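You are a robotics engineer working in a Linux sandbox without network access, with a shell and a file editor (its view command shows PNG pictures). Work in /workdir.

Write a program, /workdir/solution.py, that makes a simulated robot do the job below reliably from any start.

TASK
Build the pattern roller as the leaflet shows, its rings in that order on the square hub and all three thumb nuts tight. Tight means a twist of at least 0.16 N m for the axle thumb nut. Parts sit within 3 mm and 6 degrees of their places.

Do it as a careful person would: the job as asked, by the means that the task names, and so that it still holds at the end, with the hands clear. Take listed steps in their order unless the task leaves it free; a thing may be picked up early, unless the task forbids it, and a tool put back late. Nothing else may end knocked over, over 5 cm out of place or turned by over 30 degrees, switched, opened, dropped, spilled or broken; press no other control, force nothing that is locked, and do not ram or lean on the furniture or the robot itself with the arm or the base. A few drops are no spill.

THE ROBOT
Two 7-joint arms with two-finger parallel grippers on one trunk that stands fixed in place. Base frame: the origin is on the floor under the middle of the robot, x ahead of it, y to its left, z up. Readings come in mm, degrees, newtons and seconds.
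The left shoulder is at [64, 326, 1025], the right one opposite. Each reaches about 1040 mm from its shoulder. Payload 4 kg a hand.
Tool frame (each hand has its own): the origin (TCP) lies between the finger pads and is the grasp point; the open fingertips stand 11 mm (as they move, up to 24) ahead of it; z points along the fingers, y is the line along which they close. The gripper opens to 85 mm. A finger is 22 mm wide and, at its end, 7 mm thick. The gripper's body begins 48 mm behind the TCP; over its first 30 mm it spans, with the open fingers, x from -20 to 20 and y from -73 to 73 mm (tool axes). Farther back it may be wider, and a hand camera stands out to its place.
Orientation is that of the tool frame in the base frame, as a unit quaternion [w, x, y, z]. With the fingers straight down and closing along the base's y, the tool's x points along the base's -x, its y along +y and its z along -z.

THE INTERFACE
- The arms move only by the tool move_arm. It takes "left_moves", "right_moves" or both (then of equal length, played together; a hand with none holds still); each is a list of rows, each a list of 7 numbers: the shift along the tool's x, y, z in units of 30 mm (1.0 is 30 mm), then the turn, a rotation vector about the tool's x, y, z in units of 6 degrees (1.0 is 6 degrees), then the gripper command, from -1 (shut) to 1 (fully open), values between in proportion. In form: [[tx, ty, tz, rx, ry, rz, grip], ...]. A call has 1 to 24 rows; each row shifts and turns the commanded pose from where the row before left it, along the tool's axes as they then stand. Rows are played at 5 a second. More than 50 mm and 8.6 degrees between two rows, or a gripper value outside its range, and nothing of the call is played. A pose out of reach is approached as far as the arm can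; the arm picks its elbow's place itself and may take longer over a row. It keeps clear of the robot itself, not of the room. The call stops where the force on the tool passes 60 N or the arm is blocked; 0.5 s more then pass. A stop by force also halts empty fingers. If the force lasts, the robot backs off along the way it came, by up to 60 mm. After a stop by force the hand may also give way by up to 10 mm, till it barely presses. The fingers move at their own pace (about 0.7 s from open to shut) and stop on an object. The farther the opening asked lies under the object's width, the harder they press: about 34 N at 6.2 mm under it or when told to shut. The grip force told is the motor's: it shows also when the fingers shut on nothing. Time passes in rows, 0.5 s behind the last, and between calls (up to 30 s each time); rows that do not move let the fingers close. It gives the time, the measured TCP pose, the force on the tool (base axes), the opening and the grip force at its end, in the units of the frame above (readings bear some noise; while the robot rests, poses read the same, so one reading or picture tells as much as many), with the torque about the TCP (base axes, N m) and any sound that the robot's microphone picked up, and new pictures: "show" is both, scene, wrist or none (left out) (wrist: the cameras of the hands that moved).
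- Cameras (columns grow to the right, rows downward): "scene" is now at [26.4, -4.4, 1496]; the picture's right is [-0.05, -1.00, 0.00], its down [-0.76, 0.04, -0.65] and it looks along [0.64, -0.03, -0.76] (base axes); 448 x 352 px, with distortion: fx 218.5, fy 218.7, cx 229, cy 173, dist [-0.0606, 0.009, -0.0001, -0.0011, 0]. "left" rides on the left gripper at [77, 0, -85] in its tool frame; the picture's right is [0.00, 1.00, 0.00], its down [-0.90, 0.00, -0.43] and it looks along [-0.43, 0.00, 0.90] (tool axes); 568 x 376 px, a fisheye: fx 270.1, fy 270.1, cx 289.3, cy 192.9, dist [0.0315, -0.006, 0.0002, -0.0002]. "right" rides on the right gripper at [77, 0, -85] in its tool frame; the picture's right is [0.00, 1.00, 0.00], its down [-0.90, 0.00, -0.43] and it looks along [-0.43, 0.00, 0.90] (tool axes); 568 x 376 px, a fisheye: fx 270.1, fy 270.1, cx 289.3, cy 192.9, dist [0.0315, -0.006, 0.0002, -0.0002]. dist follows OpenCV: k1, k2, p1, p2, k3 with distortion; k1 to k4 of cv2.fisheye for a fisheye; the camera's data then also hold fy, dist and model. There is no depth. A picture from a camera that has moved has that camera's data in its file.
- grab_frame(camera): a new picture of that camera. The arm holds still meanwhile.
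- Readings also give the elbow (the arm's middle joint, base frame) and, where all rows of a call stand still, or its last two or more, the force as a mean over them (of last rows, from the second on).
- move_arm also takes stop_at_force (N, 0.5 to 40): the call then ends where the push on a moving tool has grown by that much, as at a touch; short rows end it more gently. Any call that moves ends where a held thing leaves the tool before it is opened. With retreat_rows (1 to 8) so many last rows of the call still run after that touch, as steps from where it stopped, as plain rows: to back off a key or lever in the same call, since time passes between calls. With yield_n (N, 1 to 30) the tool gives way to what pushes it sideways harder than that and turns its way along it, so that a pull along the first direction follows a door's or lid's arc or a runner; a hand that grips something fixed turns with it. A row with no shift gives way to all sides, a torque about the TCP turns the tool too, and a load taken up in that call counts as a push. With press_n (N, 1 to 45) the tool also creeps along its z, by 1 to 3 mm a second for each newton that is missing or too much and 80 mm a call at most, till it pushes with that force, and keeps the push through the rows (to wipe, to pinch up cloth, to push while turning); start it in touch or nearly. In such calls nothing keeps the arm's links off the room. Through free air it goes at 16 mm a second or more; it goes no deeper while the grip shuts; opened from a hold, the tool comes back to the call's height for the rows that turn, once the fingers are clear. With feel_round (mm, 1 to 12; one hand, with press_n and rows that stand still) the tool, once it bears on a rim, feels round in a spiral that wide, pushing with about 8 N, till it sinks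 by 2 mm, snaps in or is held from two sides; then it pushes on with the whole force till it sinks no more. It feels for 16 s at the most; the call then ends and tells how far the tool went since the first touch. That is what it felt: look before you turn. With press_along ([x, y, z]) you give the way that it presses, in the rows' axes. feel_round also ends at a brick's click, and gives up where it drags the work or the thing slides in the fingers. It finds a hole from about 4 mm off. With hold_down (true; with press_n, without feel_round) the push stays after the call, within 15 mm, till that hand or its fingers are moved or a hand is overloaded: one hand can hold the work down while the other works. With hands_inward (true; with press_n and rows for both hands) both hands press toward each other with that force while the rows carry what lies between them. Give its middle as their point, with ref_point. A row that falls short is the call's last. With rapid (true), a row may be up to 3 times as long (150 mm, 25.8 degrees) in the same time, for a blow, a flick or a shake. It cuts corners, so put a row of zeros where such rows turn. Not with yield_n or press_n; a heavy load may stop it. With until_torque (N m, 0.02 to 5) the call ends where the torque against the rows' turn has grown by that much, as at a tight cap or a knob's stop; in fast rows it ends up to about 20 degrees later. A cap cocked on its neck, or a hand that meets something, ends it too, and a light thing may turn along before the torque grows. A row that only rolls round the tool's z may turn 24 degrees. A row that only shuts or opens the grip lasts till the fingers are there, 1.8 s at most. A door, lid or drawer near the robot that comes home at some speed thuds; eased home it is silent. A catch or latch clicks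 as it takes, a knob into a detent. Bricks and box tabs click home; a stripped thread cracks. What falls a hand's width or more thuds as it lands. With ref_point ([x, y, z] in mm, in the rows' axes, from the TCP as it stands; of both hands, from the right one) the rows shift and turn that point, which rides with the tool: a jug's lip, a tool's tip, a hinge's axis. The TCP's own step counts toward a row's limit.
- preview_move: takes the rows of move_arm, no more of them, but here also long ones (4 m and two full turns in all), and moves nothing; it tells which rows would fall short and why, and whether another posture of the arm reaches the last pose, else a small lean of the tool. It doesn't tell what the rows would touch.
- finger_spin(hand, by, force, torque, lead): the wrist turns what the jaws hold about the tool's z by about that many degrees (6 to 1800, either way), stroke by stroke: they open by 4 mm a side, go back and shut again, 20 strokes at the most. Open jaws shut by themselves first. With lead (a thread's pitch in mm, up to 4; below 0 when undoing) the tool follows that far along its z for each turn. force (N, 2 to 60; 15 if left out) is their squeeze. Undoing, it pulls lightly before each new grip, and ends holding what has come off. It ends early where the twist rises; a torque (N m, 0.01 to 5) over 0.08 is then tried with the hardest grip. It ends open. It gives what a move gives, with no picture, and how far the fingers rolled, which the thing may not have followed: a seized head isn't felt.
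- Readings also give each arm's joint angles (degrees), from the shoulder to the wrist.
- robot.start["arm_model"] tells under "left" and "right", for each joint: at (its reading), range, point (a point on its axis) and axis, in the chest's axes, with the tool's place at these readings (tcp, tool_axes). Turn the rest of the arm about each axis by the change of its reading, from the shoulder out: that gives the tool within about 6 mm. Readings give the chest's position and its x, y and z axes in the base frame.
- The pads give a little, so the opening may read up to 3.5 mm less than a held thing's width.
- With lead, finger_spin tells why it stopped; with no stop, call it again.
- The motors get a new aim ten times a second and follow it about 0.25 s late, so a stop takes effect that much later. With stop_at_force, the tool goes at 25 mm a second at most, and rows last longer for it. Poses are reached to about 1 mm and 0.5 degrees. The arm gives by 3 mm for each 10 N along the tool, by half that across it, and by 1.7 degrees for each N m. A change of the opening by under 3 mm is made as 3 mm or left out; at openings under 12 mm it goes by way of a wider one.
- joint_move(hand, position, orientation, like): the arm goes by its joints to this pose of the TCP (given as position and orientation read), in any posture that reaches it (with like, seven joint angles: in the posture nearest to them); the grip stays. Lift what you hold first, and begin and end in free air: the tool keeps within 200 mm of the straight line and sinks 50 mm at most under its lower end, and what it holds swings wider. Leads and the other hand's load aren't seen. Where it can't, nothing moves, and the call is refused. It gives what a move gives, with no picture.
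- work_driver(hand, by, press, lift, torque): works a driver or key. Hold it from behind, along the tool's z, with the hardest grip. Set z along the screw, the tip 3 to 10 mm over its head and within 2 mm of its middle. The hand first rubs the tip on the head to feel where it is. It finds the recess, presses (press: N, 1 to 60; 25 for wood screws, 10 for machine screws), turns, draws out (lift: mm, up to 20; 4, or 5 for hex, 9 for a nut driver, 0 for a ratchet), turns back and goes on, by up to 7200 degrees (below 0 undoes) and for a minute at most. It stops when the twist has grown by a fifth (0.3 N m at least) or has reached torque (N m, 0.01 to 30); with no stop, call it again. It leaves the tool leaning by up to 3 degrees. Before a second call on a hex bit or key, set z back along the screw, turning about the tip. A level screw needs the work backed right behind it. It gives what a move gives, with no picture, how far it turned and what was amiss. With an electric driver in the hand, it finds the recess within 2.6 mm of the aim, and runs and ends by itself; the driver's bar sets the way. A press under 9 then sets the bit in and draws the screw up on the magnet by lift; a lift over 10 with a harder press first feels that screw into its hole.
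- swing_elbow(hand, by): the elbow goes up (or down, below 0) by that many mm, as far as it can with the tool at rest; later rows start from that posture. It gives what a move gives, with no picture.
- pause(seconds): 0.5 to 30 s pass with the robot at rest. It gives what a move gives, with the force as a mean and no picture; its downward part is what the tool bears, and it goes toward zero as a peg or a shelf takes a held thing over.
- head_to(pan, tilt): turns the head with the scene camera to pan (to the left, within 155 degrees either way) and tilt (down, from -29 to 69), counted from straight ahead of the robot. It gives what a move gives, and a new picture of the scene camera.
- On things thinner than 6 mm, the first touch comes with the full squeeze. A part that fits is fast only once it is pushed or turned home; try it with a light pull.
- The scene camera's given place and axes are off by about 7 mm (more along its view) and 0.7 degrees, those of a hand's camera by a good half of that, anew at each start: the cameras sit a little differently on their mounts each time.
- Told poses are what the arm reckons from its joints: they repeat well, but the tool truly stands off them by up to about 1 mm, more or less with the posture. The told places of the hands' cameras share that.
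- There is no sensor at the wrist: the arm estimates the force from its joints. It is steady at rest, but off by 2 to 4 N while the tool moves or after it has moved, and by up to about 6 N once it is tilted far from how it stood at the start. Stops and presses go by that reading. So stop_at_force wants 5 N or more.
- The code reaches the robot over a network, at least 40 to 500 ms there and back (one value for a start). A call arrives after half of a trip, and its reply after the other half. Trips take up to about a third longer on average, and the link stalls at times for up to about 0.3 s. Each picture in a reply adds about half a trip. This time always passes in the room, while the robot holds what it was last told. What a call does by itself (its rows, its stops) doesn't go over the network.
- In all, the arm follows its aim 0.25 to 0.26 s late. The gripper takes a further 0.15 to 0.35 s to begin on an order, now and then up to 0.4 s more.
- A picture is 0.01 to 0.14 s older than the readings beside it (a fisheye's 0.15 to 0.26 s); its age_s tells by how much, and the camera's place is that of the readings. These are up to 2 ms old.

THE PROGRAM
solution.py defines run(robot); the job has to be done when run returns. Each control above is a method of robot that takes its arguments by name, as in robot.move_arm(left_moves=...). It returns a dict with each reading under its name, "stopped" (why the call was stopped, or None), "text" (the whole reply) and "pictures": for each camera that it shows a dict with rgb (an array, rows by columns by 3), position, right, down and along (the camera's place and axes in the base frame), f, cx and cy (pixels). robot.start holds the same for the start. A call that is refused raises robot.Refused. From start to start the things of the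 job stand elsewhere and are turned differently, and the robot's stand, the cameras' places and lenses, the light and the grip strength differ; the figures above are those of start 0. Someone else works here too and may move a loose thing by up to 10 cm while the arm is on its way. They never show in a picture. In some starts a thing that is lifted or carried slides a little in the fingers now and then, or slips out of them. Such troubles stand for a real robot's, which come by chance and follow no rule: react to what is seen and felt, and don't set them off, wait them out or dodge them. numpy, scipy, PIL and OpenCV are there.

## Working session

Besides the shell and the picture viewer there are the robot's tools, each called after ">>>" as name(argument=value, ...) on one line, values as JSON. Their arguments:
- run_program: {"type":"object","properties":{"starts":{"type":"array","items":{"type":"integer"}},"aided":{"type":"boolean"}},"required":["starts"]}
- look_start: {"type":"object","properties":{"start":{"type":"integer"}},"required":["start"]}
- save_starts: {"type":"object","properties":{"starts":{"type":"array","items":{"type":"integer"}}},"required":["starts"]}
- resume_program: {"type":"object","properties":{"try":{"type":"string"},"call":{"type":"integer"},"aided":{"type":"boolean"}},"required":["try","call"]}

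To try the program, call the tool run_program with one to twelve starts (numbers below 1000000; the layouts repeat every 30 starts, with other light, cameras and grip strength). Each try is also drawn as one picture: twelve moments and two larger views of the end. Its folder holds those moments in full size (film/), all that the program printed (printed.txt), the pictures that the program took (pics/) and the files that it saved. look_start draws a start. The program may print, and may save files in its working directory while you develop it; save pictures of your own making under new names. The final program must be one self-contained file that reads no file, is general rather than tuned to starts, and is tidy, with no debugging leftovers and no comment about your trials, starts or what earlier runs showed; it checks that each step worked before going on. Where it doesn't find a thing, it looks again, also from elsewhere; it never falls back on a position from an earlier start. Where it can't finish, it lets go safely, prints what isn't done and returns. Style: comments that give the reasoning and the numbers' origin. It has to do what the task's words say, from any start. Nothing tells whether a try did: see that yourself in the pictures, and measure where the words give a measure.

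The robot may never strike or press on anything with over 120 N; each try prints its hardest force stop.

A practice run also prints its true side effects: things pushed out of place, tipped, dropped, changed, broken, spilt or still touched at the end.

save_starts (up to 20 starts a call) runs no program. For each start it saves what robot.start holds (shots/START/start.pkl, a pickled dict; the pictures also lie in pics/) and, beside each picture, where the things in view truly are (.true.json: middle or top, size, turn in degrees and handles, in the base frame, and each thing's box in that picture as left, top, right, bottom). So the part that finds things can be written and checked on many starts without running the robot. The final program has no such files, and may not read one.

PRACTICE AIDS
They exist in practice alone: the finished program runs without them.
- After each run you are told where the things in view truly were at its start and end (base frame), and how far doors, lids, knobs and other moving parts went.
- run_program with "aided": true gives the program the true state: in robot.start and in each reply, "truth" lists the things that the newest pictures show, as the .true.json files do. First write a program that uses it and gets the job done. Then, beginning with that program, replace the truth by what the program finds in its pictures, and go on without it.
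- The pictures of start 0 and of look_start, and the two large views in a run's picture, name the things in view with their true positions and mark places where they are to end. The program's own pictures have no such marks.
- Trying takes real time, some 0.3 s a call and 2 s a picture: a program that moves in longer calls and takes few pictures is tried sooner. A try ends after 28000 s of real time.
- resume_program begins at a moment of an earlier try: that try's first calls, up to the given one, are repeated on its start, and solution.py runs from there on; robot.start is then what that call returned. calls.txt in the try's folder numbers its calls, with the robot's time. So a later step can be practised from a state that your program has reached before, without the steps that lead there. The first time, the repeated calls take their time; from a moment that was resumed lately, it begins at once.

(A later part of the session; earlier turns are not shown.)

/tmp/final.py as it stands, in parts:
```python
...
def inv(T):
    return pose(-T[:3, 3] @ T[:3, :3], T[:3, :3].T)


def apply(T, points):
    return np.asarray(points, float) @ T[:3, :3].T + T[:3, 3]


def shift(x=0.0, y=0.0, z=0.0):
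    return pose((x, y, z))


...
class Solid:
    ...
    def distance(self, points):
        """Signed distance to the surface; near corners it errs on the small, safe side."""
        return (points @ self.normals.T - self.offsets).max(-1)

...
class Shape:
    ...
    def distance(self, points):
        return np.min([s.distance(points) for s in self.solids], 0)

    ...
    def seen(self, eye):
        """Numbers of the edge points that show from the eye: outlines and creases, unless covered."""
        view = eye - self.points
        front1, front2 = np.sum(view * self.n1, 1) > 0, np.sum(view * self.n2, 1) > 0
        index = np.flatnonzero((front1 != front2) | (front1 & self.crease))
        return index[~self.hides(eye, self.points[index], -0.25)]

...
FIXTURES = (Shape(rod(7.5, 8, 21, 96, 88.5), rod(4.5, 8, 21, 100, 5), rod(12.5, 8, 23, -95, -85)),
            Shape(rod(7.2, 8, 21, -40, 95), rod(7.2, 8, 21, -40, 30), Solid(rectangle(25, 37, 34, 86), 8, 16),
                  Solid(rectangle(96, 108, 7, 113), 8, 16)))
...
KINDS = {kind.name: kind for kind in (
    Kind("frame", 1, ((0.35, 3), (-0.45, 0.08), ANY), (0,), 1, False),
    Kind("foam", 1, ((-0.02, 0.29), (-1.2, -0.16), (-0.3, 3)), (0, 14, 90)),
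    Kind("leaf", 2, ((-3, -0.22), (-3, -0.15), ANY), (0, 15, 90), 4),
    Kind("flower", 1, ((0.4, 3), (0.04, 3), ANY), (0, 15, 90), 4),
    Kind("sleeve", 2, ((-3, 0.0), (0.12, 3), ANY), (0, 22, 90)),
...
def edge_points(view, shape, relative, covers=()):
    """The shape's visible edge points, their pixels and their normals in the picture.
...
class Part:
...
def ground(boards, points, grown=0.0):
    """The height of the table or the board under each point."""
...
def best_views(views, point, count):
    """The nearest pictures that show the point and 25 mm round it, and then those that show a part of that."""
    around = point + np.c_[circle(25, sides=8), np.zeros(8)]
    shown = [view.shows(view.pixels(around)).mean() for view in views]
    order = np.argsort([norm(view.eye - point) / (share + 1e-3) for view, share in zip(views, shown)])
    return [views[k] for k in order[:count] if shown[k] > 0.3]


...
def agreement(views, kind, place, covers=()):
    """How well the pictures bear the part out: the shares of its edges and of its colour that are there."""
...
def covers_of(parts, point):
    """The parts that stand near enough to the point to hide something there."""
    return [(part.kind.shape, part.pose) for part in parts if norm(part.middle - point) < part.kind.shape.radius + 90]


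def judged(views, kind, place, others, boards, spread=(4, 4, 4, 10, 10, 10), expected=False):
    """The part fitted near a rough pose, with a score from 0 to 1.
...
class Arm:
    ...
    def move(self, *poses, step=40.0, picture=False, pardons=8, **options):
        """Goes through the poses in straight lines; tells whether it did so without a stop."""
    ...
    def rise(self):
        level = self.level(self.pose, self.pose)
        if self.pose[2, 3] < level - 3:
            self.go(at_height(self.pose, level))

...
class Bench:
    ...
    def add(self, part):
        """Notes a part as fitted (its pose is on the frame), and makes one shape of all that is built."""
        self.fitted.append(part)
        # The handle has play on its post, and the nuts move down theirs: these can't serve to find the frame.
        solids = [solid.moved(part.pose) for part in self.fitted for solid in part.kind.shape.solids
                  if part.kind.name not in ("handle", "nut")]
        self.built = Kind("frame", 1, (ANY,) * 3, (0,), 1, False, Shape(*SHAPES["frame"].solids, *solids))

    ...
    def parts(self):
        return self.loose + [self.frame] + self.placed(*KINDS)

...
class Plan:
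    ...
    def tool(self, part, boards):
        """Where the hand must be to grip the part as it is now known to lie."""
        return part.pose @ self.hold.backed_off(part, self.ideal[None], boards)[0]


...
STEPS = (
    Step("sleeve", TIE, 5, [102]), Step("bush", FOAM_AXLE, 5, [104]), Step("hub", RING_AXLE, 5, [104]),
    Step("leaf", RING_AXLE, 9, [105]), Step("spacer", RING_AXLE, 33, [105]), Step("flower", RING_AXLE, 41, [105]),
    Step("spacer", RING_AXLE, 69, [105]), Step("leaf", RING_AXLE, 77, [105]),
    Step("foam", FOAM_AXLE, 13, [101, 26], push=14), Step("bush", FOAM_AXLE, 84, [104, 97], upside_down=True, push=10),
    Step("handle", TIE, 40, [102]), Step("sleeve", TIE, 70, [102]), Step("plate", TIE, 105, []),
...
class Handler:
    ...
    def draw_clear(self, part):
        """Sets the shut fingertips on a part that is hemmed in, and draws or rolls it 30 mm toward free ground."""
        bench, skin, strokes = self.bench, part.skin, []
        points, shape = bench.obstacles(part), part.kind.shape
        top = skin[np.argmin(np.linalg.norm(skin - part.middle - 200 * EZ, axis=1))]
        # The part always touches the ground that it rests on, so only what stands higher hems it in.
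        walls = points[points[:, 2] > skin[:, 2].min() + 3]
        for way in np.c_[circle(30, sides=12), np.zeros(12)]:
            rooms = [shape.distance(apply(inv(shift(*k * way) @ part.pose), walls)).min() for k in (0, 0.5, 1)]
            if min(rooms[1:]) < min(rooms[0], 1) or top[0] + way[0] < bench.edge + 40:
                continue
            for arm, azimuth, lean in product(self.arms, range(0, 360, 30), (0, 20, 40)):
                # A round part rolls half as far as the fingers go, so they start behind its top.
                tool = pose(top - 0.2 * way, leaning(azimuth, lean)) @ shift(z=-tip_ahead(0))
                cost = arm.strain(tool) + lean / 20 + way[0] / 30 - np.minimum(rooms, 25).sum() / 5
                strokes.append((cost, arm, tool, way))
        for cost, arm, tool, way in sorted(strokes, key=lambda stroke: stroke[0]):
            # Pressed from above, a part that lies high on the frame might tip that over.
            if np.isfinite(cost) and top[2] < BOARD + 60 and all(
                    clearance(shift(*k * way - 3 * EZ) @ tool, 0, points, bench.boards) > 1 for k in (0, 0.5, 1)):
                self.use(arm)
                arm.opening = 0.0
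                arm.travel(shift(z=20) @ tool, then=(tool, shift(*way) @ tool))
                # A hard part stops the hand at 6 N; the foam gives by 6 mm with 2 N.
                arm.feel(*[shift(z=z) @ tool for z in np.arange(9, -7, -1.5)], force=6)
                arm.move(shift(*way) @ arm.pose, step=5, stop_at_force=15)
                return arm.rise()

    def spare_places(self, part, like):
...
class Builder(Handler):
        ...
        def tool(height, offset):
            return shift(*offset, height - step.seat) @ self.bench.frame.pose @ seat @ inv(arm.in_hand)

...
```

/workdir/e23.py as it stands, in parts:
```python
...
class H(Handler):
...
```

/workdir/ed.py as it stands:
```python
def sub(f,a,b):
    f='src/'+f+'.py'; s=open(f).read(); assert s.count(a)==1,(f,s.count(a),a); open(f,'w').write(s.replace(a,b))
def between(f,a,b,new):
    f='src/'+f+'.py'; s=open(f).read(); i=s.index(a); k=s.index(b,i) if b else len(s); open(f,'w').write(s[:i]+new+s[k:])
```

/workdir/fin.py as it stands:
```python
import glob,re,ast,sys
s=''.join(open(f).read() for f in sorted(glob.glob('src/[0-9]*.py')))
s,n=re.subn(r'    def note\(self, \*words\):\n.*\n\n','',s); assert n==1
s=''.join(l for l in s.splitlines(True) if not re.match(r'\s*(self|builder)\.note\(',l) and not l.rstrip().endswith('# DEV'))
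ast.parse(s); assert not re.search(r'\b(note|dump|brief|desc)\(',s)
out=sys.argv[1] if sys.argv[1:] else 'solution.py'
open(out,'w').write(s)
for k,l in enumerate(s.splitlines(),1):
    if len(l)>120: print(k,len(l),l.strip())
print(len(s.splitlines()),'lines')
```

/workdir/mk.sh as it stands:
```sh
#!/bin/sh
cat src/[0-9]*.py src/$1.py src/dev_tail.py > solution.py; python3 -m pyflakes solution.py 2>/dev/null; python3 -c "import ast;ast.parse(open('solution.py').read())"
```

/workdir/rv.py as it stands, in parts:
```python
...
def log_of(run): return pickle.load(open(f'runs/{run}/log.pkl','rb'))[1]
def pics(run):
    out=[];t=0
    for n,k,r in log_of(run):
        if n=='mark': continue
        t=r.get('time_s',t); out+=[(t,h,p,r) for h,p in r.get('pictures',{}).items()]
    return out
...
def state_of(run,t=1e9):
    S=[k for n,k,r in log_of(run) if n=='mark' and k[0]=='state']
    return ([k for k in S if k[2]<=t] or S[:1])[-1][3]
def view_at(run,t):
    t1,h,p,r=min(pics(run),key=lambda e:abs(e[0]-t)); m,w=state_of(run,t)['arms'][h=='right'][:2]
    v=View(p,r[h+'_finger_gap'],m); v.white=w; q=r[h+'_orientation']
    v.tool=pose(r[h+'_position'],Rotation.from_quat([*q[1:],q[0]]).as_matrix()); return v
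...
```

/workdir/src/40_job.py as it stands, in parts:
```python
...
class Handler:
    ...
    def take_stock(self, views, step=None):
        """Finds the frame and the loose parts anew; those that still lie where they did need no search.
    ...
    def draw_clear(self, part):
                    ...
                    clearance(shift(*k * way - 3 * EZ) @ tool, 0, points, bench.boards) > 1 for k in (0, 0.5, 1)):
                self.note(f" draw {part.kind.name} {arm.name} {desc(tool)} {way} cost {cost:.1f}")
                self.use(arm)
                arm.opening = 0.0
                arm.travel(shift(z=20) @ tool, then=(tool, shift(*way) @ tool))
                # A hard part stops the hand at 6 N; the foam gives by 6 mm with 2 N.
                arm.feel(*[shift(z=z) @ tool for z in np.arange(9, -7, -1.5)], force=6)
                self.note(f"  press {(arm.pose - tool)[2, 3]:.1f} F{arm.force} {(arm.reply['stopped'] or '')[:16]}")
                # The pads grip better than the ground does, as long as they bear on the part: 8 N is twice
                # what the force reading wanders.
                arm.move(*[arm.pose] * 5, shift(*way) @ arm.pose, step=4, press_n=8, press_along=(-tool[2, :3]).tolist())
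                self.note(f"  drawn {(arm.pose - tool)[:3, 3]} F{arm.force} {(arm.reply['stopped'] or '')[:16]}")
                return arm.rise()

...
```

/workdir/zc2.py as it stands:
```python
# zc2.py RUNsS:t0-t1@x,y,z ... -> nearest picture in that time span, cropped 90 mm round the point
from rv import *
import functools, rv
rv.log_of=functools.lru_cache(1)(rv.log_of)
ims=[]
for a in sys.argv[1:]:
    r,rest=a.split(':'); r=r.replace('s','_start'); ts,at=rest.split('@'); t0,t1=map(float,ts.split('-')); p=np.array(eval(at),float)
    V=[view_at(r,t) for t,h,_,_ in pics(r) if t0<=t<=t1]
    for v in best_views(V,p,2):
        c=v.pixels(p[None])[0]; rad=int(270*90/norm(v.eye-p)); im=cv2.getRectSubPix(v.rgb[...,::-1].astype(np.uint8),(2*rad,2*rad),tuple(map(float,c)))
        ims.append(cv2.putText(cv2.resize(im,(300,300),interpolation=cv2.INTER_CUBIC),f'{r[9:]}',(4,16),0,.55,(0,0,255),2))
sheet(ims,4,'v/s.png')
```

```bash
cd /workdir && awk '$1>=1326' runs/030_start10/notes.txt | grep -v "^DROP" | tail -n 48 | cut -c1-170
```

```text
1326   confirm 0.86 0.99 dz 2.4 yaw 0.0
1326 STEP fit the nut on the tie post at 118.5 mm 
1326  plan nut left cost 6.5 at [569. 181. 755.] tilt 180 pick az31/l55 put az-105/l-35
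1349   look nut s0.66 moved 1.9 0.0
1353   look nut s0.46 moved 0.2 0.0
1358   grip True gap 24.1 32.1N F[2.7 2.7 0. ] 
1363 TROUBLE the left arm was stopped: stopped in row 10 (left hand): the held thing left the tool; the commanded pose is now the measured one
Looking again: the left arm was stopped: stopped in row 10 (left hand): the held thing left the tool
1411 stock 0.53 nut54
1411  plan nut left cost 5.7 at [558. 206. 755.] tilt 180 pick az-60/l55 put az-105/l-35
1447   look nut s0.61 moved 1.9 0.0
1450   look nut s0.48 moved 0.1 0.0
1455   grip True gap 24.5 32.0N F[2.7 1.4 0.6] 
1460 TROUBLE the left arm was stopped: stopped in row 14 (left hand): the held thing left the tool; the commanded pose is now the measured one
Looking again: the left arm was stopped: stopped in row 14 (left hand): the held thing left the tool
1517 stock 0.57 nut100
1517  plan nut right cost 0.7 at [599. -45. 754.] tilt 77 pick az-32/l62 put az13/l-15
1551   look nut s0.13 moved 2.1 0.0
1551 TROUBLE the nut is no longer where it was
Looking again: the nut is no longer where it was
1611 stock 0.56 nut61
1611  plan nut left cost 4.9 at [588. 242. 755.] tilt 180 pick az60/l-45 put az30/l45
1640   look nut s0.72 moved 8.7 146.7
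1640  plan nut left cost 0.5 at [585. 237. 759.] tilt 33 pick az48/l-8s8 put az-16/l24
1644   look nut s0.66 moved 7.9 11.1
1644  plan nut left cost 0.7 at [586. 238. 759.] tilt 44 pick az66/l-20 put az-4/l24
1650   look nut s0.59 moved 4.9 8.1
1654   look nut s0.36 moved 3.0 0.0
1654 TROUBLE the nut is no longer where it was
Looking again: the nut is no longer where it was
1710 stock 0.53 nut56
1710  plan nut left cost 5.2 at [589. 242. 755.] tilt 180 pick az-60/l55 put az-105/l-35
1738   look nut s0.61 moved 2.0 0.0
1741   look nut s0.45 moved 0.3 0.0
1746   grip True gap 24.8 31.7N F[1.8 0.6 2.5] 
1752 TROUBLE the left arm was stopped: stopped in row 19 (left hand): the held thing left the tool; the commanded pose is now the measured one
Looking again: the left arm was stopped: stopped in row 19 (left hand): the held thing left the tool
1811 stock 0.57 nut95
1811  plan nut right cost 4.8 at [606. -32. 754.] tilt 82 pick az-26/l67 put az12/l-15
1839   look nut s0.20 moved 2.7 0.0
1839 TROUBLE the nut is no longer where it was
Looking again: the nut is no longer where it was
1897 stock 0.54 nut58
1897  plan nut left cost 4.9 at [599. 260. 755.] tilt 180 pick az60/l-45 put az30/l45
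1924   look nut s0.61 moved 3.5 0.0
1926   look nut s0.29 moved 0.1 0.0
1926 TROUBLE the nut is no longer where it was
Stopped: the nut is no longer where it was. Not done: fit the nut on the tie post at 118.5 mm; tighten the three nuts; set the handle square
```

```bash
cd /workdir && rm -f v/s.png; python3 zc2.py 030s10:1470-1517@599,-45,754; cat src/26_find.py
```

```text
# ---------------------------------------------------------------- finding the parts

SURE, DOUBTFUL = 0.68, 0.48


class Part:
    def __init__(self, kind, place, score=1.0):
        self.kind, self.pose, self.score = kind, place, score
        self.views = []

    @property
    def middle(self):
        return apply(self.pose, self.kind.shape.middle)

    @property
    def skin(self):
        return apply(self.pose, self.kind.shape.skin)

    def within(self, shape, place):
        return (shape.distance(apply(inv(place) @ self.pose, self.kind.shape.core)) < 0).mean() > 0.15

    def overlaps(self, other):
        return self.within(other.kind.shape, other.pose)


def by_score(part):
    return part.score


def ground(boards, points, grown=0.0):
    """The height of the table or the board under each point."""
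    level = np.full(points.shape[:-1], TABLE)
    for board in boards:
        local = (points[..., :2] - board[:2, 3]) @ board[:2, :2]
        level[np.all(np.abs(local) < BOARD_SIZE / 2 + grown, -1)] = BOARD
    return level


def sunk(part, boards):
    """How deep a part at its pose reaches into the table or a board."""
    points = part.skin
    return (ground(boards, points, -2.0) - points[:, 2]).max()


def at_edge(part, boards):
    return bool(np.ptp([ground(boards, part.skin, grown) for grown in (-1.0, 1.0)]))


def attitudes(kind, tilt):
    """Turns of a part with its axis at this tilt, so close together that its rim moves 7 mm between them."""
    count = int(np.ceil(2 * np.pi * kind.shape.radius / 7))
    if tilt % 180 == 0:
        yaws = np.linspace(0, 360 / kind.fold, min(count // kind.fold, 3 if kind.fold > 1 else 48),
                           endpoint=False) if kind.fold else [0]
    else:
        sweep = 180 if tilt == 90 and kind.flips and kind.fold != 1 else 360
        yaws = np.linspace(0, sweep, max(6, int(count * np.sin(np.radians(tilt)) * sweep / 360)), endpoint=False)
    return [turn(yaw * EZ) @ turn(tilt * EX) for yaw in yaws]


def best_views(views, point, count):
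    """The nearest pictures that show the point and 25 mm round it, and then those that show a part of that."""
    around = point + np.c_[circle(25, sides=8), np.zeros(8)]
    shown = [view.shows(view.pixels(around)).mean() for view in views]
    order = np.argsort([norm(view.eye - point) / (share + 1e-3) for view, share in zip(views, shown)])
    return [views[k] for k in order[:count] if shown[k] > 0.3]


def likely_cells(views, kind, cells):
    """Of the cells (x, y, ground level), those over which the pictures have the part's colour and some edges."""
    width = min(kind.shape.radius, 22) * 0.6
    colour, edges, count = np.zeros((3, len(cells)))
    points = cells + min(kind.height, 40) / 2 * EZ
    for view in views:
        distance = np.linalg.norm(points - view.eye, axis=1)
        index = view.cells(view.pixels(points))
        weight = view.free.take(index) * (distance < 560) / distance ** 2
        blur = width * view.f[0] / (view.eye[2] - TABLE)
        colour += weight * cv2.GaussianBlur(view.coloured(kind), (0, 0), blur).take(index)
        edges += weight * cv2.GaussianBlur(view.edge_maps.max(0), (0, 0), blur).take(index)
        count += weight
    return cells[(colour > 0.16 * count) & (edges > 0.09 * count)]


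def rough_places(views, kind, tilts, cells, boards):
    """Tries the part in each attitude with its middle over each cell; gives the scores and poses, best first.

    The cells are taken in tiles of 48 mm, within which the part shows the same edges and
    its picture moves in proportion.
    """
    shape, found, paint = kind.shape, [], lru_cache(None)(lambda view: view.coloured(kind))
    turns = [R for tilt in tilts for R in attitudes(kind, tilt)]
    tiles, tile_of = np.unique(cells[:, :2] // 48, axis=0, return_inverse=True)
    for number in range(len(tiles)):
        here = cells[tile_of.ravel() == number]
        chosen = best_views(views, here.mean(0) + 10 * EZ, 4)
        for R in turns if chosen else ():
            corners = (shape.corners - shape.middle) @ R.T
            feet = corners[np.argsort(corners[:, 2])[:len(corners) // 2:4]]
            rest = (np.maximum(ground(boards, here[:, None] + feet, -3.0), here[:, 2].min()) - feet[:, 2]).max(1)
            # The plate lies on rails, 8 mm above its board.
            lifts = (0, 8) if kind.name == "plate" else (0,)
            middles = np.vstack([np.c_[here[:, :2], rest + lift] for lift in lifts])
            place, offsets = pose(middles.mean(0) - R @ shape.middle, R), middles - middles.mean(0)
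            edges, colour, count = np.zeros((3, len(middles)))
            for view in chosen:
                index = shape.seen_from(apply(inv(place), view.eye))
                points, n = apply(place, np.vstack([shape.points[index], shape.core[::6]])), len(index)
                pixels = view.pixels(points)
                along = view.pixels(points[:n] + shape.tangents[index] @ R.T) - pixels[:n]
                way = np.round(np.arctan2(along[:, 0], -along[:, 1]) * 8 / np.pi).astype(int) % 8
                slopes = view.pixels(points + np.eye(3)[:, None]) - pixels
                index = view.cells(pixels + np.tensordot(offsets, slopes, 1))
                shown = view.free.take(index)
                edges += (view.edge_maps.take(index[:, :n] + way * view.free.size) * shown[:, :n]).mean(1)
                colour += (paint(view).take(index[:, n:]) * shown[:, n:]).mean(1)
                count += shown.mean(1)
            score = edges / (count + 0.3) * np.minimum(1, 0.4 + colour / (count + 1e-3))
            found.append((score.max(), shift(*offsets[score.argmax()]) @ place))
    return sorted(found, key=lambda entry: -entry[0])


def agreement(views, kind, place, covers=()):
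    """How well the pictures bear the part out: the shares of its edges and of its colour that are there."""
    shape, edges, colour = kind.shape, [], []
    for view in views:
        index, pixels, normals = edge_points(view, shape, view.back @ place,
                                             [(other, view.back @ at) for other, at in covers])
        if len(index) < 12:
            continue
        offset, strength = find_edges(view, pixels, normals, 2)
        edges.append(np.clip((strength - 3) / 7, 0, 1) * np.exp(-0.5 * (offset / 0.8) ** 2))
        inner = view.pixels(apply(place, shape.core))
        tint = tints(sample(view.smooth, inner), view.white)
        colour.append(np.all((tint > kind.low) & (tint < kind.high), 1)[view.shows(inner)])
    if not edges:
        return 0.0, 0.0
    # A short stretch of edge, 50 mm or less, can match by chance.
    edges = np.concatenate(edges)
    return edges.sum() / max(len(edges), 40), np.r_[np.concatenate(colour), 0].mean()


def settle(views, kind, place, covers, spread):
    """The part's pose from a rough one. A square bore may be turned any way, so that is searched between two fits."""
    if kind.name == "frame":
        spread = (*spread[:2], 0.5, 0, 0, spread[5])
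    place = fit_pose(views, kind.shape, place, spread, covers, (7, 5, 3))
    if kind.fold == 4:
        place = max((place @ spin(a) for a in range(0, 90, 15)), key=lambda p: agreement(views, kind, p, covers)[0])
    return fit_pose(views, kind.shape, place, spread, covers, (4, 3, 2, 2))


def table_cells(boards, middle, reach, pitch):
    """A grid of places round this middle, each with the level of the ground there."""
    x, y = (np.arange(m - r, m + r + 1, pitch) for m, r in zip(middle, reach))
    cells = np.dstack(np.meshgrid(x, y, [0.0])).reshape(-1, 3)
    cells[:, 2] = ground(boards, cells)
    return cells


def score_of(views, kind, place, covers=(), expected=False):
    """From 0 to 1: right poses get 0.6 or more, wrong ones seldom over 0.5.

    Glare can take all colour from a part, so colour counts less at a place where the part is expected.
    """
    edges, colour = agreement(views, kind, place, covers)
    return edges * min(1.0, (0.75 if expected else 0.4) + colour)


def covers_of(parts, point):
    """The parts that stand near enough to the point to hide something there."""
    return [(part.kind.shape, part.pose) for part in parts if norm(part.middle - point) < part.kind.shape.radius + 90]


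def judged(views, kind, place, others, boards, spread=(4, 4, 4, 10, 10, 10), expected=False):
    """The part fitted near a rough pose, with a score from 0 to 1.

    A free fit can tilt to suit faint edges, so a part that nearly stands is also tried plumb; a bush or a nut,
    on both its ends.
    """
    middle = apply(place, kind.shape.middle)
    views, covers = best_views(views, middle, 4), covers_of(others, middle)
    fits = [settle(views, kind, place, covers, spread)]
    place = place if abs(place[2, 2]) > 0.85 else fits[0]
    if abs(place[2, 2]) > 0.85 and kind.name != "frame":
        for end in (1, -1) if kind.name in ("bush", "nut") else (np.sign(place[2, 2]),):
            plumb = about(apply(place, kind.shape.middle), tip_onto(place[:3, 2], end * EZ)) @ place
            fits.append(settle(views, kind, plumb, covers, np.multiply(spread, (1, 1, 1, 0, 0, 1))))

    def merit(part):
        # Propped on a board's edge, the widest ring leans by 8 degrees; on a peg, by 13. Less is the fit's error.
        tilt = np.degrees(np.arccos(min(1.0, abs(part.pose[2, 2]))))
        unlikely = 0.0 if tilt < 0.5 else 0.15 if tilt < (7 if at_edge(part, boards) else 12) else 0.02
        # A bush on its flange can pass for one on its neck. A nut's collar, where it is on top, shows but faintly.
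        unlikely += (part.pose[2, 2] < -0.85) * {"bush": 0.1, "nut": -0.12 * part.score}.get(kind.name, 0)
        return part.score - unlikely - 0.04 * np.clip(sunk(part, boards) - 1.5, 0, 4)

    return max((Part(kind, fit, score_of(views, kind, fit, covers, expected)) for fit in fits), key=merit)


def find_kind(views, kind, count, cells, boards, others):
    """Up to so many parts of one kind, beside the others that are known. Upright ones are sought first."""
    found, candidates = [], []
    cells = likely_cells(views, kind, cells)
    for tilt in kind.tilts:
        sure = [part for part in found if part.score > SURE]
        if len(sure) >= count:
            break
        for part in others + sure:
            cells = cells[part.kind.shape.distance(apply(inv(part.pose), cells + 4 * EZ)) > 6]
        # The most promising spots are fitted, each in up to three attitudes.
        tried = []
        for _, place in rough_places(views, kind, [tilt], cells, boards):
            middle = apply(place, kind.shape.middle)
            again = sum(norm(middle - other) < 15 for other in tried)
            if again < (3 if tilt % 180 else 1) and len(tried) < count - len(sure) + (11 if tilt % 180 else 3):
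                tried.append(middle)
                candidates.append(judged(views, kind, place, others + sure, boards))
        found = []
        for part in sorted(candidates, key=by_score, reverse=True):
            if not any(part.overlaps(other) or other.overlaps(part) for other in others + found):
                found.append(part)
    return [part for part in found if part.score > DOUBTFUL][:count]


def toppled(part):
    """How a part that is let go leaning comes to rest: a bush on its flange, side or neck, the handle on a face."""
    axis, skin, rests = part.pose[:3, 2], part.skin, np.array([0, 111 if part.kind.name == "bush" else 90, 180])
    swing = min(rests - angle_between(axis, EZ), key=abs)
    return about(skin[skin[:, 2].argmin()], turn(swing * unit(np.cross(EZ, axis)))) @ part.pose


def at_rest(part, boards):
    """The part's pose without the fit's errors: it can't sink into the ground, nor stand nearly upright or hover."""
    place, hover = part.pose, 1.8
    if part.kind.flips and place[2, 2] < -0.5:
        place = place @ shift(z=part.kind.height) @ spin(180, EX)
    axis = place[:3, 2]
    if angle_between(axis, np.sign(axis[2]) * EZ) < 5:
        place = about(part.middle, tip_onto(axis, np.sign(axis[2]) * EZ)) @ place
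        # Glare makes a white part look larger, and so up to 6 mm nearer. Only the plate lies on rails that low.
        hover = hover if part.kind.name == "plate" else 7.0
    rise = sunk(Part(part.kind, place), boards)
    # What hangs higher than the fit's error rests on a peg, a rail or a post.
    return shift(z=rise * (rise > -hover)) @ place
```

View /workdir/v/s.png

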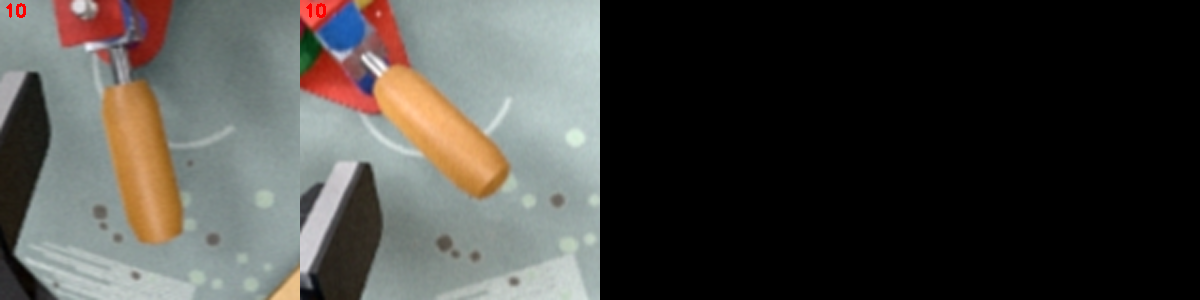

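```bash
cd /workdir && cat src/20_cam.py | sed -n 1,189p
```

```text
# ---------------------------------------------------------------- hand cameras

class View:
    """One fisheye picture with the camera's pose (x right, y down, z along).

    told is the pose as the robot reckons it; mount is how the camera really sits off that.
    """

    def __init__(self, picture, gap, mount):
        self.rgb = np.asarray(picture["rgb"], np.float32)
        self.f = np.array([picture["f"], picture.get("fy", picture["f"])], float)
        self.centre = np.array([picture["cx"], picture["cy"]], float)
        self.dist = np.asarray(picture["dist"], float)
        u, _, v = np.linalg.svd(np.array([picture["right"], picture["down"], picture["along"]], float).T)
        self.told = pose(picture["position"], u @ v)
        self.smooth = cv2.GaussianBlur(self.rgb, (0, 0), 0.7)
        self.gap = gap
        self.remount(mount)

    def place(self, camera):
        self.pose, self.eye, self.back = camera, camera[:3, 3], inv(camera)

    def remount(self, mount):
        """Sets the camera's pose, and marks the pixels that are inside the lens's circle and beside the fingers."""
        self.place(self.told @ mount)
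        free = np.zeros(self.rgb.shape[:2], np.uint8)
        cv2.circle(free, tuple(int(c) for c in self.centre), int(1.06 * self.f[0]), 1, -1)
        for solid in hand_solids(round(self.gap))[:11]:
            outline = self.pixels_of(apply(inv(CAMERA @ mount), solid.skin))
            cv2.fillConvexPoly(free, cv2.convexHull(np.round(outline).astype(np.int32)), 0)
        free[:3] = free[-3:] = free[:, :3] = free[:, -3:] = 0
        self.free = cv2.erode(free, np.ones((3, 3), np.uint8)) > 0

    def stretch(self, angle):
        return 1 + np.polyval(np.r_[self.dist[3::-1], 0.0], angle * angle)

    def pixels_of(self, local):
        r = np.hypot(local[..., 0], local[..., 1]) + 1e-9
        angle = np.arctan2(r, local[..., 2])
        return self.centre + self.f * local[..., :2] * (angle * self.stretch(angle) / r)[..., None]

    def pixels(self, points):
        return self.pixels_of(apply(self.back, points))

    def rays(self, pixels):
        xy = (np.asarray(pixels, float) - self.centre) / self.f
        r = np.hypot(xy[..., 0], xy[..., 1]) + 1e-9
        angle = r
        for _ in range(6):
            angle = r / self.stretch(angle)
        local = np.concatenate([xy * (np.sin(angle) / r)[..., None], np.cos(angle)[..., None]], -1)
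        return local @ self.pose[:3, :3].T

    def on_level(self, pixels, z):
        rays = self.rays(pixels)
        return self.eye + rays * ((z - self.eye[2]) / np.minimum(rays[..., 2:], -1e-3))

    @cached_property
    def edge_maps(self):
        """For eight directions across an edge: how clearly one runs there, from 0 to 1."""
        dx, dy = (cv2.Sobel(self.smooth, -1, a, 1 - a, scale=1 / 8) for a in (1, 0))
        change = [np.linalg.norm(np.cos(a) * dx + np.sin(a) * dy, axis=2) for a in np.arange(8) * np.pi / 8]
        # Grain gives about 1.5 grey levels a pixel.
        clear = [np.maximum(change[k] - change[k - 4] - 1.5, 0) for k in range(8)]
        return np.array([cv2.GaussianBlur(c / (c + 4), (0, 0), 1.6) for c in clear], np.float32)

    def coloured(self, kind):
        tint = tints(self.smooth, self.white)
        return np.all((tint > kind.low) & (tint < kind.high), -1).astype(np.float32)

    def shows(self, pixels):
        return self.free.take(self.cells(pixels))

    def cells(self, pixels):
        rows, columns = self.free.shape
        return (np.clip(pixels[..., 1] + 0.5, 0, rows - 1).astype(int) * columns
                + np.clip(pixels[..., 0] + 0.5, 0, columns - 1).astype(int))


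def sample(image, pixels):
    grid = np.asarray(pixels, np.float32).reshape(len(pixels), -1, 2)
    values = cv2.remap(image, grid, None, cv2.INTER_LINEAR, borderMode=cv2.BORDER_REPLICATE)
    return values.reshape(pixels.shape[:-1] + image.shape[2:])


def edge_points(view, shape, relative, covers=()):
    """The shape's visible edge points, their pixels and their normals in the picture.

    relative is the shape's pose in the camera's frame; covers are (shape, pose) pairs, likewise.
    """
    index = shape.seen(inv(relative)[:3, 3])
    local = apply(relative, shape.points[index])
    pixels = view.pixels_of(local)
    along = view.pixels_of(local + 0.1 * shape.tangents[index] @ relative[:3, :3].T) - pixels
    length = np.linalg.norm(along, axis=1)
    # Edges that run nearly along the line of sight have no usable direction.
    keep = view.shows(pixels) & (length * np.linalg.norm(local, axis=1) > 0.03 * view.f[0])
    for other, place in covers:
        back = inv(place)
        keep &= ~other.hides(back[:3, 3], apply(back, local), 1.0)
    normals = along[keep][:, ::-1] * [1, -1] / length[keep, None]
    return index[keep], pixels[keep], normals


def edge_profile(view, pixels, normals, reach):
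    """Colour change per pixel across each edge, at half-pixel steps within the reach."""
    steps = np.arange(-2 * round(reach) - 2, 2 * round(reach) + 3) * 0.5
    along = normals[:, ::-1] * [1, -1]
    line = pixels[:, None] + steps[:, None] * normals[:, None]
    colour = sum(sample(view.smooth, line + k * along[:, None]) for k in (-1, 0, 1)) / 3
    return steps[1:-1], np.linalg.norm(colour[:, 2:] - colour[:, :-2], axis=2)


def find_edges(view, pixels, normals, reach):
    """Offset and strength of the most likely picture edge across each model edge point."""
    steps, change = edge_profile(view, pixels, normals, reach)
    middle = change[:, 1:-1]
    peak = (middle >= change[:, :-2]) & (middle > change[:, 2:])
    merit = peak * np.sqrt(middle) * np.exp(-0.5 * (steps[1:-1] / (0.7 * reach)) ** 2)
    best = merit.argmax(1) + 1
    rows = np.arange(len(best))
    a, b, c = change[rows, best - 1], change[rows, best], change[rows, best + 1]
    offset = steps[best] + 0.25 * np.clip((a - c) / np.minimum(a - 2 * b + c, -1e-6), -1, 1)
    return offset, np.where(merit.max(1) > 0, b, 0.0)


def fit_edges(layout, spread, reaches=(6, 4, 3, 2, 2), start=None):
    """Gauss-Newton fit of parameters x so that model edges lie on picture edges.

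    layout(x) lists (view, shape, pose in the camera's frame, covers); spread is each parameter's
    prior standard deviation about zero. Returns x and its covariance.
    """
    spread = np.asarray(spread, float)
    x = np.zeros(len(spread)) if start is None else np.array(start, float)
    information = np.diag(spread ** -2.0)
    for reach in reaches:
        now = layout(x)
        nudged = [layout(x + 0.01 * e) for e in np.eye(len(x))]
        slopes, offsets, weights = [], [], []
        for k, (view, shape, relative, covers) in enumerate(now):
            index, pixels, normals = edge_points(view, shape, relative, covers)
            if len(index) < 4:
                continue
            offset, strength = find_edges(view, pixels, normals, reach)
            moved = view.pixels_of(np.array([apply(n[k][2], n[k][1].points[index]) for n in nudged]))
            slopes.append(np.sum((moved - pixels) * normals, 2).T / 0.01)
            offsets.append(offset)
            # Grain alone gives changes of 2 to 3 grey levels a pixel; real edges count fully from 15.
            weights.append(np.clip((strength - 3) / 12, 0, 1))
        if not slopes:
            break
        J, r, w = np.vstack(slopes), np.concatenate(offsets), np.concatenate(weights)
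        step = np.zeros(len(x))
        for width in np.geomspace(0.6 * reach, 0.2 * reach, 5):
            robust = w / (1 + ((r - J @ step) / width) ** 2) ** 2
            information = (J.T * robust) @ J + np.diag(spread ** -2.0)
            step = np.linalg.solve(information, J.T @ (robust * r) - x / spread ** 2)
        x = x + step
    return x, np.linalg.inv(information)


def nudge(x):
    """A small motion: three shifts and a rotation vector."""
    return pose(x[:3], turn(x[3:6]))


def fit_pose(views, shape, rough, spread, covers=(), reaches=(6, 4, 3, 2, 2), axes=None):
    """The shape's pose that suits the pictures' edges, near the rough one.

    spread tells how far it may be off: along three axes (mm) and round them (degrees). These are
    the axes of the given pose, or else the base's through the shape's middle.
    """
    axes = pose(apply(rough, shape.middle)) if axes is None else axes
    free = np.flatnonzero(spread)

    def moved(x):
        change = np.zeros(6)
        change[free] = x
        return axes @ nudge(change) @ inv(axes) @ rough

    hidden = [[(other, view.back @ place) for other, place in covers] for view in views]

    def layout(x):
        place = moved(x)
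        return [(view, shape, view.back @ place, cover) for view, cover in zip(views, hidden)]

    return moved(fit_edges(layout, np.array(spread, float)[free], reaches)[0])
```

```bash
cd /workdir && cat > /tmp/q.py <<'EOF'
import sys; sys.argv=sys.argv[:1]
from e23 import *
def dbg(a):
    r,t,n=a.split(':'); r=r.replace('s','_start'); t=float(t); P=[p[0] for p in pics(r)]
    V=[view_at(r,x) for x in [x for x in P if x<=t][-14:]]; S=state_of(r,t)
    j=H(); b=j.bench; b.boards=S['boards']; b.leaflet=S['leaflet']
    b.frame=Part(KINDS['frame'],S['frame']); b.fitted=[Part(KINDS[m],p) for m,p in S['fitted']]
    if b.fitted: b.add(b.fitted.pop())
    b.loose=[]
    step=STEPS[len(b.fitted)]; j.take_stock(V,step)
    for p in b.loose:
        if p.kind is not step.kind: continue
        cov=covers_of([o for o in b.parts() if o is not p],p.middle); print(p.middle,p.score,len(cov))
        for v in best_views(V,p.middle,4):
            print(len(edge_points(v,p.kind.shape,v.back@p.pose)[0]),len(edge_points(v,p.kind.shape,v.back@p.pose,[(o,v.back@a) for o,a in cov])[0]),agreement([v],p.kind,p.pose,cov),agreement([v],p.kind,p.pose))
dbg('030s10:1517:0'); dbg('030s10:1811:0')
EOF
python3 - < /tmp/q.py
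```

```text
[599. -45. 754.] 0.9985843032892516 5
101 0 (0.0, 0.0) (np.float64(0.14804462683161806), np.float64(0.9896907216494846))
109 0 (0.0, 0.0) (np.float64(0.11578269518780976), np.float64(0.9896907216494846))
112 45 (np.float64(0.9962810466489507), np.float64(0.865979381443299)) (np.float64(0.517998931602329), np.float64(0.865979381443299))
100 0 (0.0, 0.0) (np.float64(0.30527291880183405), np.float64(0.9896907216494846))
[606. -32. 754.] 0.736015021341482 7
82 0 (0.0, 0.0) (np.float64(0.24691676735662935), np.float64(0.9896907216494846))
100 0 (0.0, 0.0) (np.float64(0.41142679136323), np.float64(0.9896907216494846))
104 0 (0.0, 0.0) (np.float64(0.08608777875717907), np.float64(0.9896907216494846))
107 31 (np.float64(0.7357295152822532), np.float64(0.9381443298969072)) (np.float64(0.5364324439408549), np.float64(0.9381443298969072))
```

```bash
cd /workdir && cat > /tmp/p.py <<'EOF'
from ed import *
sub('26_find','''def find_kind(views, kind, count, cells, boards, others):''','''def share_in_sight(views, part, others):
    """How much of a part's edges the other parts leave to be seen."""
    def count(covers):
        return sum(len(edge_points(view, part.kind.shape, view.back @ part.pose,
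                                   [(shape, view.back @ at) for shape, at in covers])[0])
                   for view in best_views(views, part.middle, 4))

    return count(covers_of(others, part.middle)) / (count(()) + 1)


def find_kind(views, kind, count, cells, boards, others):''')
sub('26_find','''                candidates.append(judged(views, kind, place, others + sure, boards))
''','''                candidates.append(judged(views, kind, place, others + sure, boards))
                # What would lie mostly hidden behind another part can borrow that one's outline and colour.
                candidates[-1].score *= min(1.0, 0.3 + 1.4 * share_in_sight(views, candidates[-1], others))
''')
sub('40_job','''                # The pads grip better than the ground does, as long as they bear on the part: 8 N is twice
                # what the force reading wanders.
                arm.move(*[arm.pose] * 5, shift(*way) @ arm.pose, step=4, press_n=8, press_along=(-tool[2, :3]).tolist())
''','''                # The fingers must keep bearing on the part: 8 N is twice what the force reading wanders.
                arm.move(*[arm.pose] * 5, shift(*way) @ arm.pose, step=4, press_n=8,
                         press_along=(-tool[2, :3]).tolist())
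''')
sub('40_job','''                return arm.rise()
''','''                arm.move(shift(z=30) @ arm.pose)
                return
''')
sub('40_job','and draws or rolls it 30 mm toward free ground.','and rolls it toward free ground with a 30 mm stroke.')
EOF
python3 - < /tmp/p.py; python3 fin.py /tmp/final.py; ./mk.sh t9; timeout 570 python3 e23.py 030s10:1517:0 030s10:1811:0 030s10:1273:0 030s15:235:0
```

```text
2108 lines
030s10:1517:0 nut on the tie post at 118.5 mm 35s n=1 frame [639.  18. 739.] 0.57 nut57
   nut [588. 242. 755.] tilt 180 s0.57
030s10:1811:0 nut on the tie post at 118.5 mm 36s n=1 frame [638.  18. 739.] 0.56 nut54
   nut [598. 258. 761.] tilt 74 s0.54
030s10:1273:0 nut on the ring axle at 118.5 mm 41s n=1 frame [639.  17. 739.] 0.52 nut77
   nut [ 510. -371.  747.] tilt 0 s0.77
030s15:235:0 bush on the foam axle at 5 mm 31s n=15 frame [585. -72. 738.] 0.76 foa77 lea89 lea87 flo78 pla81 nut86 nut84 nut84 spa83 spa82 bus80 hub84 sle68 han66 bus85
   bush [568. 130. 759.] tilt 180 s0.80
   bush [592. -32. 754.] tilt 115 s0.85
```

```bash
cd /workdir; timeout 575 python3 e7.py 028 2>&1 | cut -c1-170
```

```text
028s66:0 27s n=15 0.82 foa78 lea89 lea85 flo92 sle82 sle80 han74 nut88 nut84 nut81 spa88 spa87 bus78 bus74 hub76
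028s69:0 49s n=15 0.73 foa79 lea89 lea83 flo72 sle82 sle76 han71 nut89 nut87 nut80 spa85 spa76 bus67 bus66 hub87
028s71:0 67s n=15 0.76 foa71 lea91 lea86 flo84 sle88 sle82 han64 nut89 nut86 nut78 spa89 spa88 bus77 bus73 hub85
028s77:0 68s n=15 0.66 foa74 lea90 lea74 flo76 sle84 sle81 han73 nut76 nut75 nut67 spa85 spa74 bus80 bus64 hub86
028s79:0 57s n=15 0.69 foa77 lea87 lea81 flo77 sle86 sle76 han72 nut87 nut85 nut73 spa81 spa72 bus69 bus64 hub84
028s84:0 54s n=15 0.64 foa73 lea87 lea86 flo87 sle74 sle59 han71 nut71 nut70 nut58 spa82 spa82 bus77 bus75 hub85
   sleeve [ 646. -180.  756.] tilt 101 s0.59 err [-1.  3. -4.]
   nut [ 521. -324.  751.] tilt 15 s0.58 err [-1.  1. -1.]
028s85:0 36s n=15 0.82 foa70 lea92 lea84 flo88 sle73 sle70 han67 nut83 nut83 nut70 spa89 spa80 bus84 bus71 hub77
   nut [ 523. -558.  749.] tilt 14 s0.83 err [3. 1. 0.]
028s87:0 46s n=15 0.78 foa75 lea88 lea87 flo87 sle85 sle82 han67 nut88 nut87 nut83 spa81 spa75 bus78 bus73 hub83
028s88:0 38s n=15 0.74 foa72 lea84 lea77 flo89 sle81 sle77 han72 nut85 nut81 nut80 spa67 spa66 bus83 bus70 hub70
028s91:0 34s n=15 0.81 foa72 lea85 lea84 flo90 sle84 sle78 han65 nut81 nut79 nut78 spa82 spa79 bus72 bus68 hub74
028s94:0 42s n=16 0.69 foa78 lea78 lea78 flo73 sle83 sle79 pla82 han70 nut87 nut85 nut73 spa86 spa67 bus59 bus59 hub81
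028s95:0 48s n=16 0.68 foa71 lea84 lea71 flo85 sle86 sle85 pla77 han70 nut85 nut80 nut80 spa86 spa71 bus63 bus60 hub75
```

```bash
cd /workdir && grep -h stock runs/031_*/notes.txt runs/032_*/notes.txt | cut -c1-130 | head -30; cat src/24_boards.py | head -30; cat > /tmp/q.py <<'EOF'
import sys; sys.argv=sys.argv[:1]
from e23 import *
for r in ['028_start66','028_start69','028_start94']:
    V=[view_at(r,p[0]) for p in pics(r)[:14]]; S=[k[3] for n,k,_ in rv.log_of(r) if n=='mark' and k[0]=='state'][0]
    L=[Part(KINDS[m],p) for m,p in S['loose']]
    for p in L:
        w=[(F.distance(apply(inv(B)@p.pose,p.kind.shape.core))<0).mean() for F,B in zip(FIXTURES,S['boards'])]
        print(r,p.kind.name,f'{max(w):.2f} {share_in_sight(V,p,[o for o in L if o is not p]):.2f}',end=' | ')
    print()
EOF
python3 - < /tmp/q.py | sed 's/028_start[0-9]* //g'
```

```text
56 stock 0.80 foa71 lea90 lea86 flo83 sle88 sle72 han74 nut83 nut82 nut76 spa85 spa81 bus76 bus73 hub85
139 stock 0.84 foa75 lea87 lea86 flo86 sle88 sle79 han71 nut84 nut84 nut84 spa85 spa81 bus70 bus76 hub85 pla81
248 stock 0.75 foa68 lea86 lea88 flo87 sle85 sle71 han73 nut85 nut77 nut78 spa82 spa82 bus72 bus72 hub85 pla78
307 stock 0.72 foa72 lea83 lea83 flo82 sle85 sle71 han73 nut85 nut86 nut79 spa82 spa82 bus73 bus72 hub81 pla75
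62 stock 0.70 foa77 lea80 lea69 flo77 sle83 sle76 han74 nut88 nut84 nut81 spa89 spa77 bus68 bus66 hub84
149 stock 0.72 foa77 lea78 lea73 flo77 sle79 sle79 han72 nut85 nut84 nut84 spa86 spa74 hub84 bus66 bus62
261 stock 0.67 foa75 lea74 lea69 flo69 sle78 han71 nut85 nut80 nut83 spa83 spa72 hub80 sle63 bus68
368 stock 0.67 foa73 lea77 lea69 flo71 sle84 nut87 nut86 nut80 spa84 spa72 hub79 sle71 pla81 han60 bus65 bus65
56 stock 0.74 foa72 lea91 lea73 flo78 sle84 sle81 pla83 han71 nut92 nut84 nut83 spa77 spa68 bus70 bus64 hub82
192 stock 0.71 foa72 lea89 lea72 sle85 sle81 pla82 han69 nut88 nut85 nut84 spa84 spa68 bus68 hub78 flo78 bus63
285 stock 0.64 lea82 lea71 sle85 sle78 pla78 nut86 nut83 nut81 spa80 hub73 flo75 foa66 han66 spa68 bus68 bus62
59 stock 0.79 foa82 lea86 lea83 flo75 sle78 sle73 pla83 han69 nut84 nut76 nut70 spa85 spa80 bus75 bus72 hub76
205 stock 0.72 foa76 lea84 lea84 flo68 sle75 sle71 pla79 han68 nut85 nut86 spa82 spa80 bus73 hub70 nut64 bus75
309 stock 0.69 foa77 lea82 lea83 flo73 sle76 sle71 pla82 nut83 nut88 spa84 spa82 bus72 hub70 bus76 han63 nut69
406 stock 0.70 foa76 lea84 lea81 sle76 sle71 pla82 nut81 nut78 spa86 spa79 bus71 bus74 flo68 han66 nut71 hub66
59 stock 0.83 foa78 lea93 lea85 flo91 sle93 sle91 pla85 han70 nut92 nut82 nut77 spa87 spa82 bus75 bus75 hub86
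203 stock 0.77 foa75 lea88 lea80 flo87 sle91 sle91 pla83 han69 nut90 nut80 nut75 spa69 spa79 hub77 bus64 bus64
299 stock 0.82 foa77 lea90 lea87 flo90 sle92 sle91 pla84 nut90 nut82 nut78 spa85 spa80 hub83 bus75 bus73 han67
57 stock 0.69 foa76 lea89 lea78 flo77 sle77 sle77 han68 nut88 nut74 nut73 spa78 spa73 bus61 bus60 hub90
140 stock 0.74 foa79 lea89 lea83 flo76 sle76 sle79 nut85 nut73 nut82 spa74 spa72 hub85 pla78 han67 bus66 bus60
253 stock 0.74 foa74 lea84 lea82 flo74 sle77 sle74 nut79 nut72 nut74 spa69 hub84 pla69 han62 spa62 bus63 bus60
355 stock 0.68 foa74 lea88 lea82 flo76 sle78 sle75 nut82 nut73 nut80 spa73 hub83 pla74 han62 spa67 bus65 bus63
478 stock 0.76 foa74 lea82 lea83 flo74 sle77 sle77 nut83 nut72 nut81 spa73 hub86 pla75 spa68 han59 bus68 bus63
54 stock 0.71 foa77 lea82 lea74 flo77 sle79 sle70 han70 nut86 nut86 nut77 spa80 spa78 bus62 bus62 hub79
136 stock 0.78 foa79 lea77 lea73 flo79 sle78 sle74 han68 nut86 nut85 nut82 spa73 spa71 hub79 bus65 bus63
270 stock 0.74 foa77 lea81 lea76 sle79 sle71 han69 nut86 nut85 nut78 spa79 spa80 hub76 flo80 bus67 bus66
362 stock 0.71 foa76 lea78 lea74 sle76 sle70 nut81 nut82 nut75 spa76 spa74 hub80 flo76 han58 bus66 bus64
60 stock 0.68 foa71 lea91 lea66 flo78 sle84 sle79 pla84 han62 nut87 nut85 nut77 spa76 spa69 bus67 bus65 hub72
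238 stock 0.67 foa69 lea89 flo75 sle84 sle79 pla83 nut84 nut85 nut77 spa75 spa70 hub71 lea68 han63 bus67 bus67
343 stock 0.63 lea85 flo71 sle81 sle74 pla81 nut87 nut81 nut74 spa69 hub70 han68 foa65 lea65 spa67 bus65 bus65


def share_map(views, z, test):
    """In cells of 4 mm on the level z: the share of the pictures whose tint there passes the test."""
    passed, count = np.zeros((2, *MAP_SIZE), np.float32)
    for view in views:
        rgb, valid = from_above(view, z)
        passed += valid & test(*np.moveaxis(tints(rgb, view.white), -1, 0))
        count += valid
    return cv2.resize(passed / np.maximum(count, 1), None, fx=0.25, fy=0.25, interpolation=cv2.INTER_AREA)


def best_outline(shares, outside, region):
    """Pose and score of an outline that has the colour just within it and not just outside.

    outside(points) is the distance from the outline; region(x, y) tells where its origin may be.
    """
    cells = np.dstack(np.meshgrid(np.arange(-240, 241, 4.0), np.arange(-240, 241, 4.0), indexing="ij"))
    x, y = np.meshgrid(*(c + 4 * np.arange(n) + 1.5 for c, n in zip(MAP_CORNER, shares.shape)), indexing="ij")
    found = []
    for yaw in range(-24, 25, 2):
        distance = outside(cells @ turn(yaw * EZ)[:2, :2])
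        within, without = (distance < 0) & (distance > -40), (distance > 0) & (distance < 16)
        score = region(x, y) * cv2.filter2D(shares, -1, within / within.sum() - without / without.sum(),
                                            borderType=cv2.BORDER_CONSTANT)
        best = score.argmax()
        found.append((pose([x.flat[best], y.flat[best], TABLE], turn(yaw * EZ)), score.flat[best]))
    return max(found, key=lambda entry: entry[1])


foam 0.00 1.00 | leaf 0.00 1.00 | leaf 0.00 1.00 | flower 0.00 1.00 | sleeve 0.00 1.00 | sleeve 0.00 1.00 | plate 0.22 1.00 | handle 0.00 1.00 | nut 0.00 1.00 | nut 0.00 1.00 | nut 0.00 1.00 | spacer 0.00 1.00 | spacer 0.00 1.00 | bush 0.00 1.00 | bush 0.73 1.00 | hub 0.00 1.00 | 
foam 0.00 1.00 | leaf 0.00 1.00 | leaf 0.00 1.00 | flower 0.00 1.00 | sleeve 0.00 1.00 | sleeve 0.00 1.00 | plate 0.00 1.00 | handle 0.00 1.00 | nut 0.00 1.00 | nut 0.00 1.00 | nut 0.00 1.00 | spacer 0.00 1.00 | spacer 0.00 1.00 | bush 0.00 1.00 | bush 0.71 1.00 | hub 0.00 1.00 | 
foam 0.00 1.00 | leaf 0.00 1.00 | leaf 0.00 1.00 | flower 0.00 1.00 | sleeve 0.00 1.00 | sleeve 0.00 1.00 | plate 0.00 1.00 | handle 0.00 1.00 | nut 0.00 1.00 | nut 0.00 1.00 | nut 0.00 1.00 | spacer 0.00 1.00 | spacer 0.00 1.00 | bush 0.00 1.00 | bush 0.73 1.00 | hub 0.00 1.00 | 
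```

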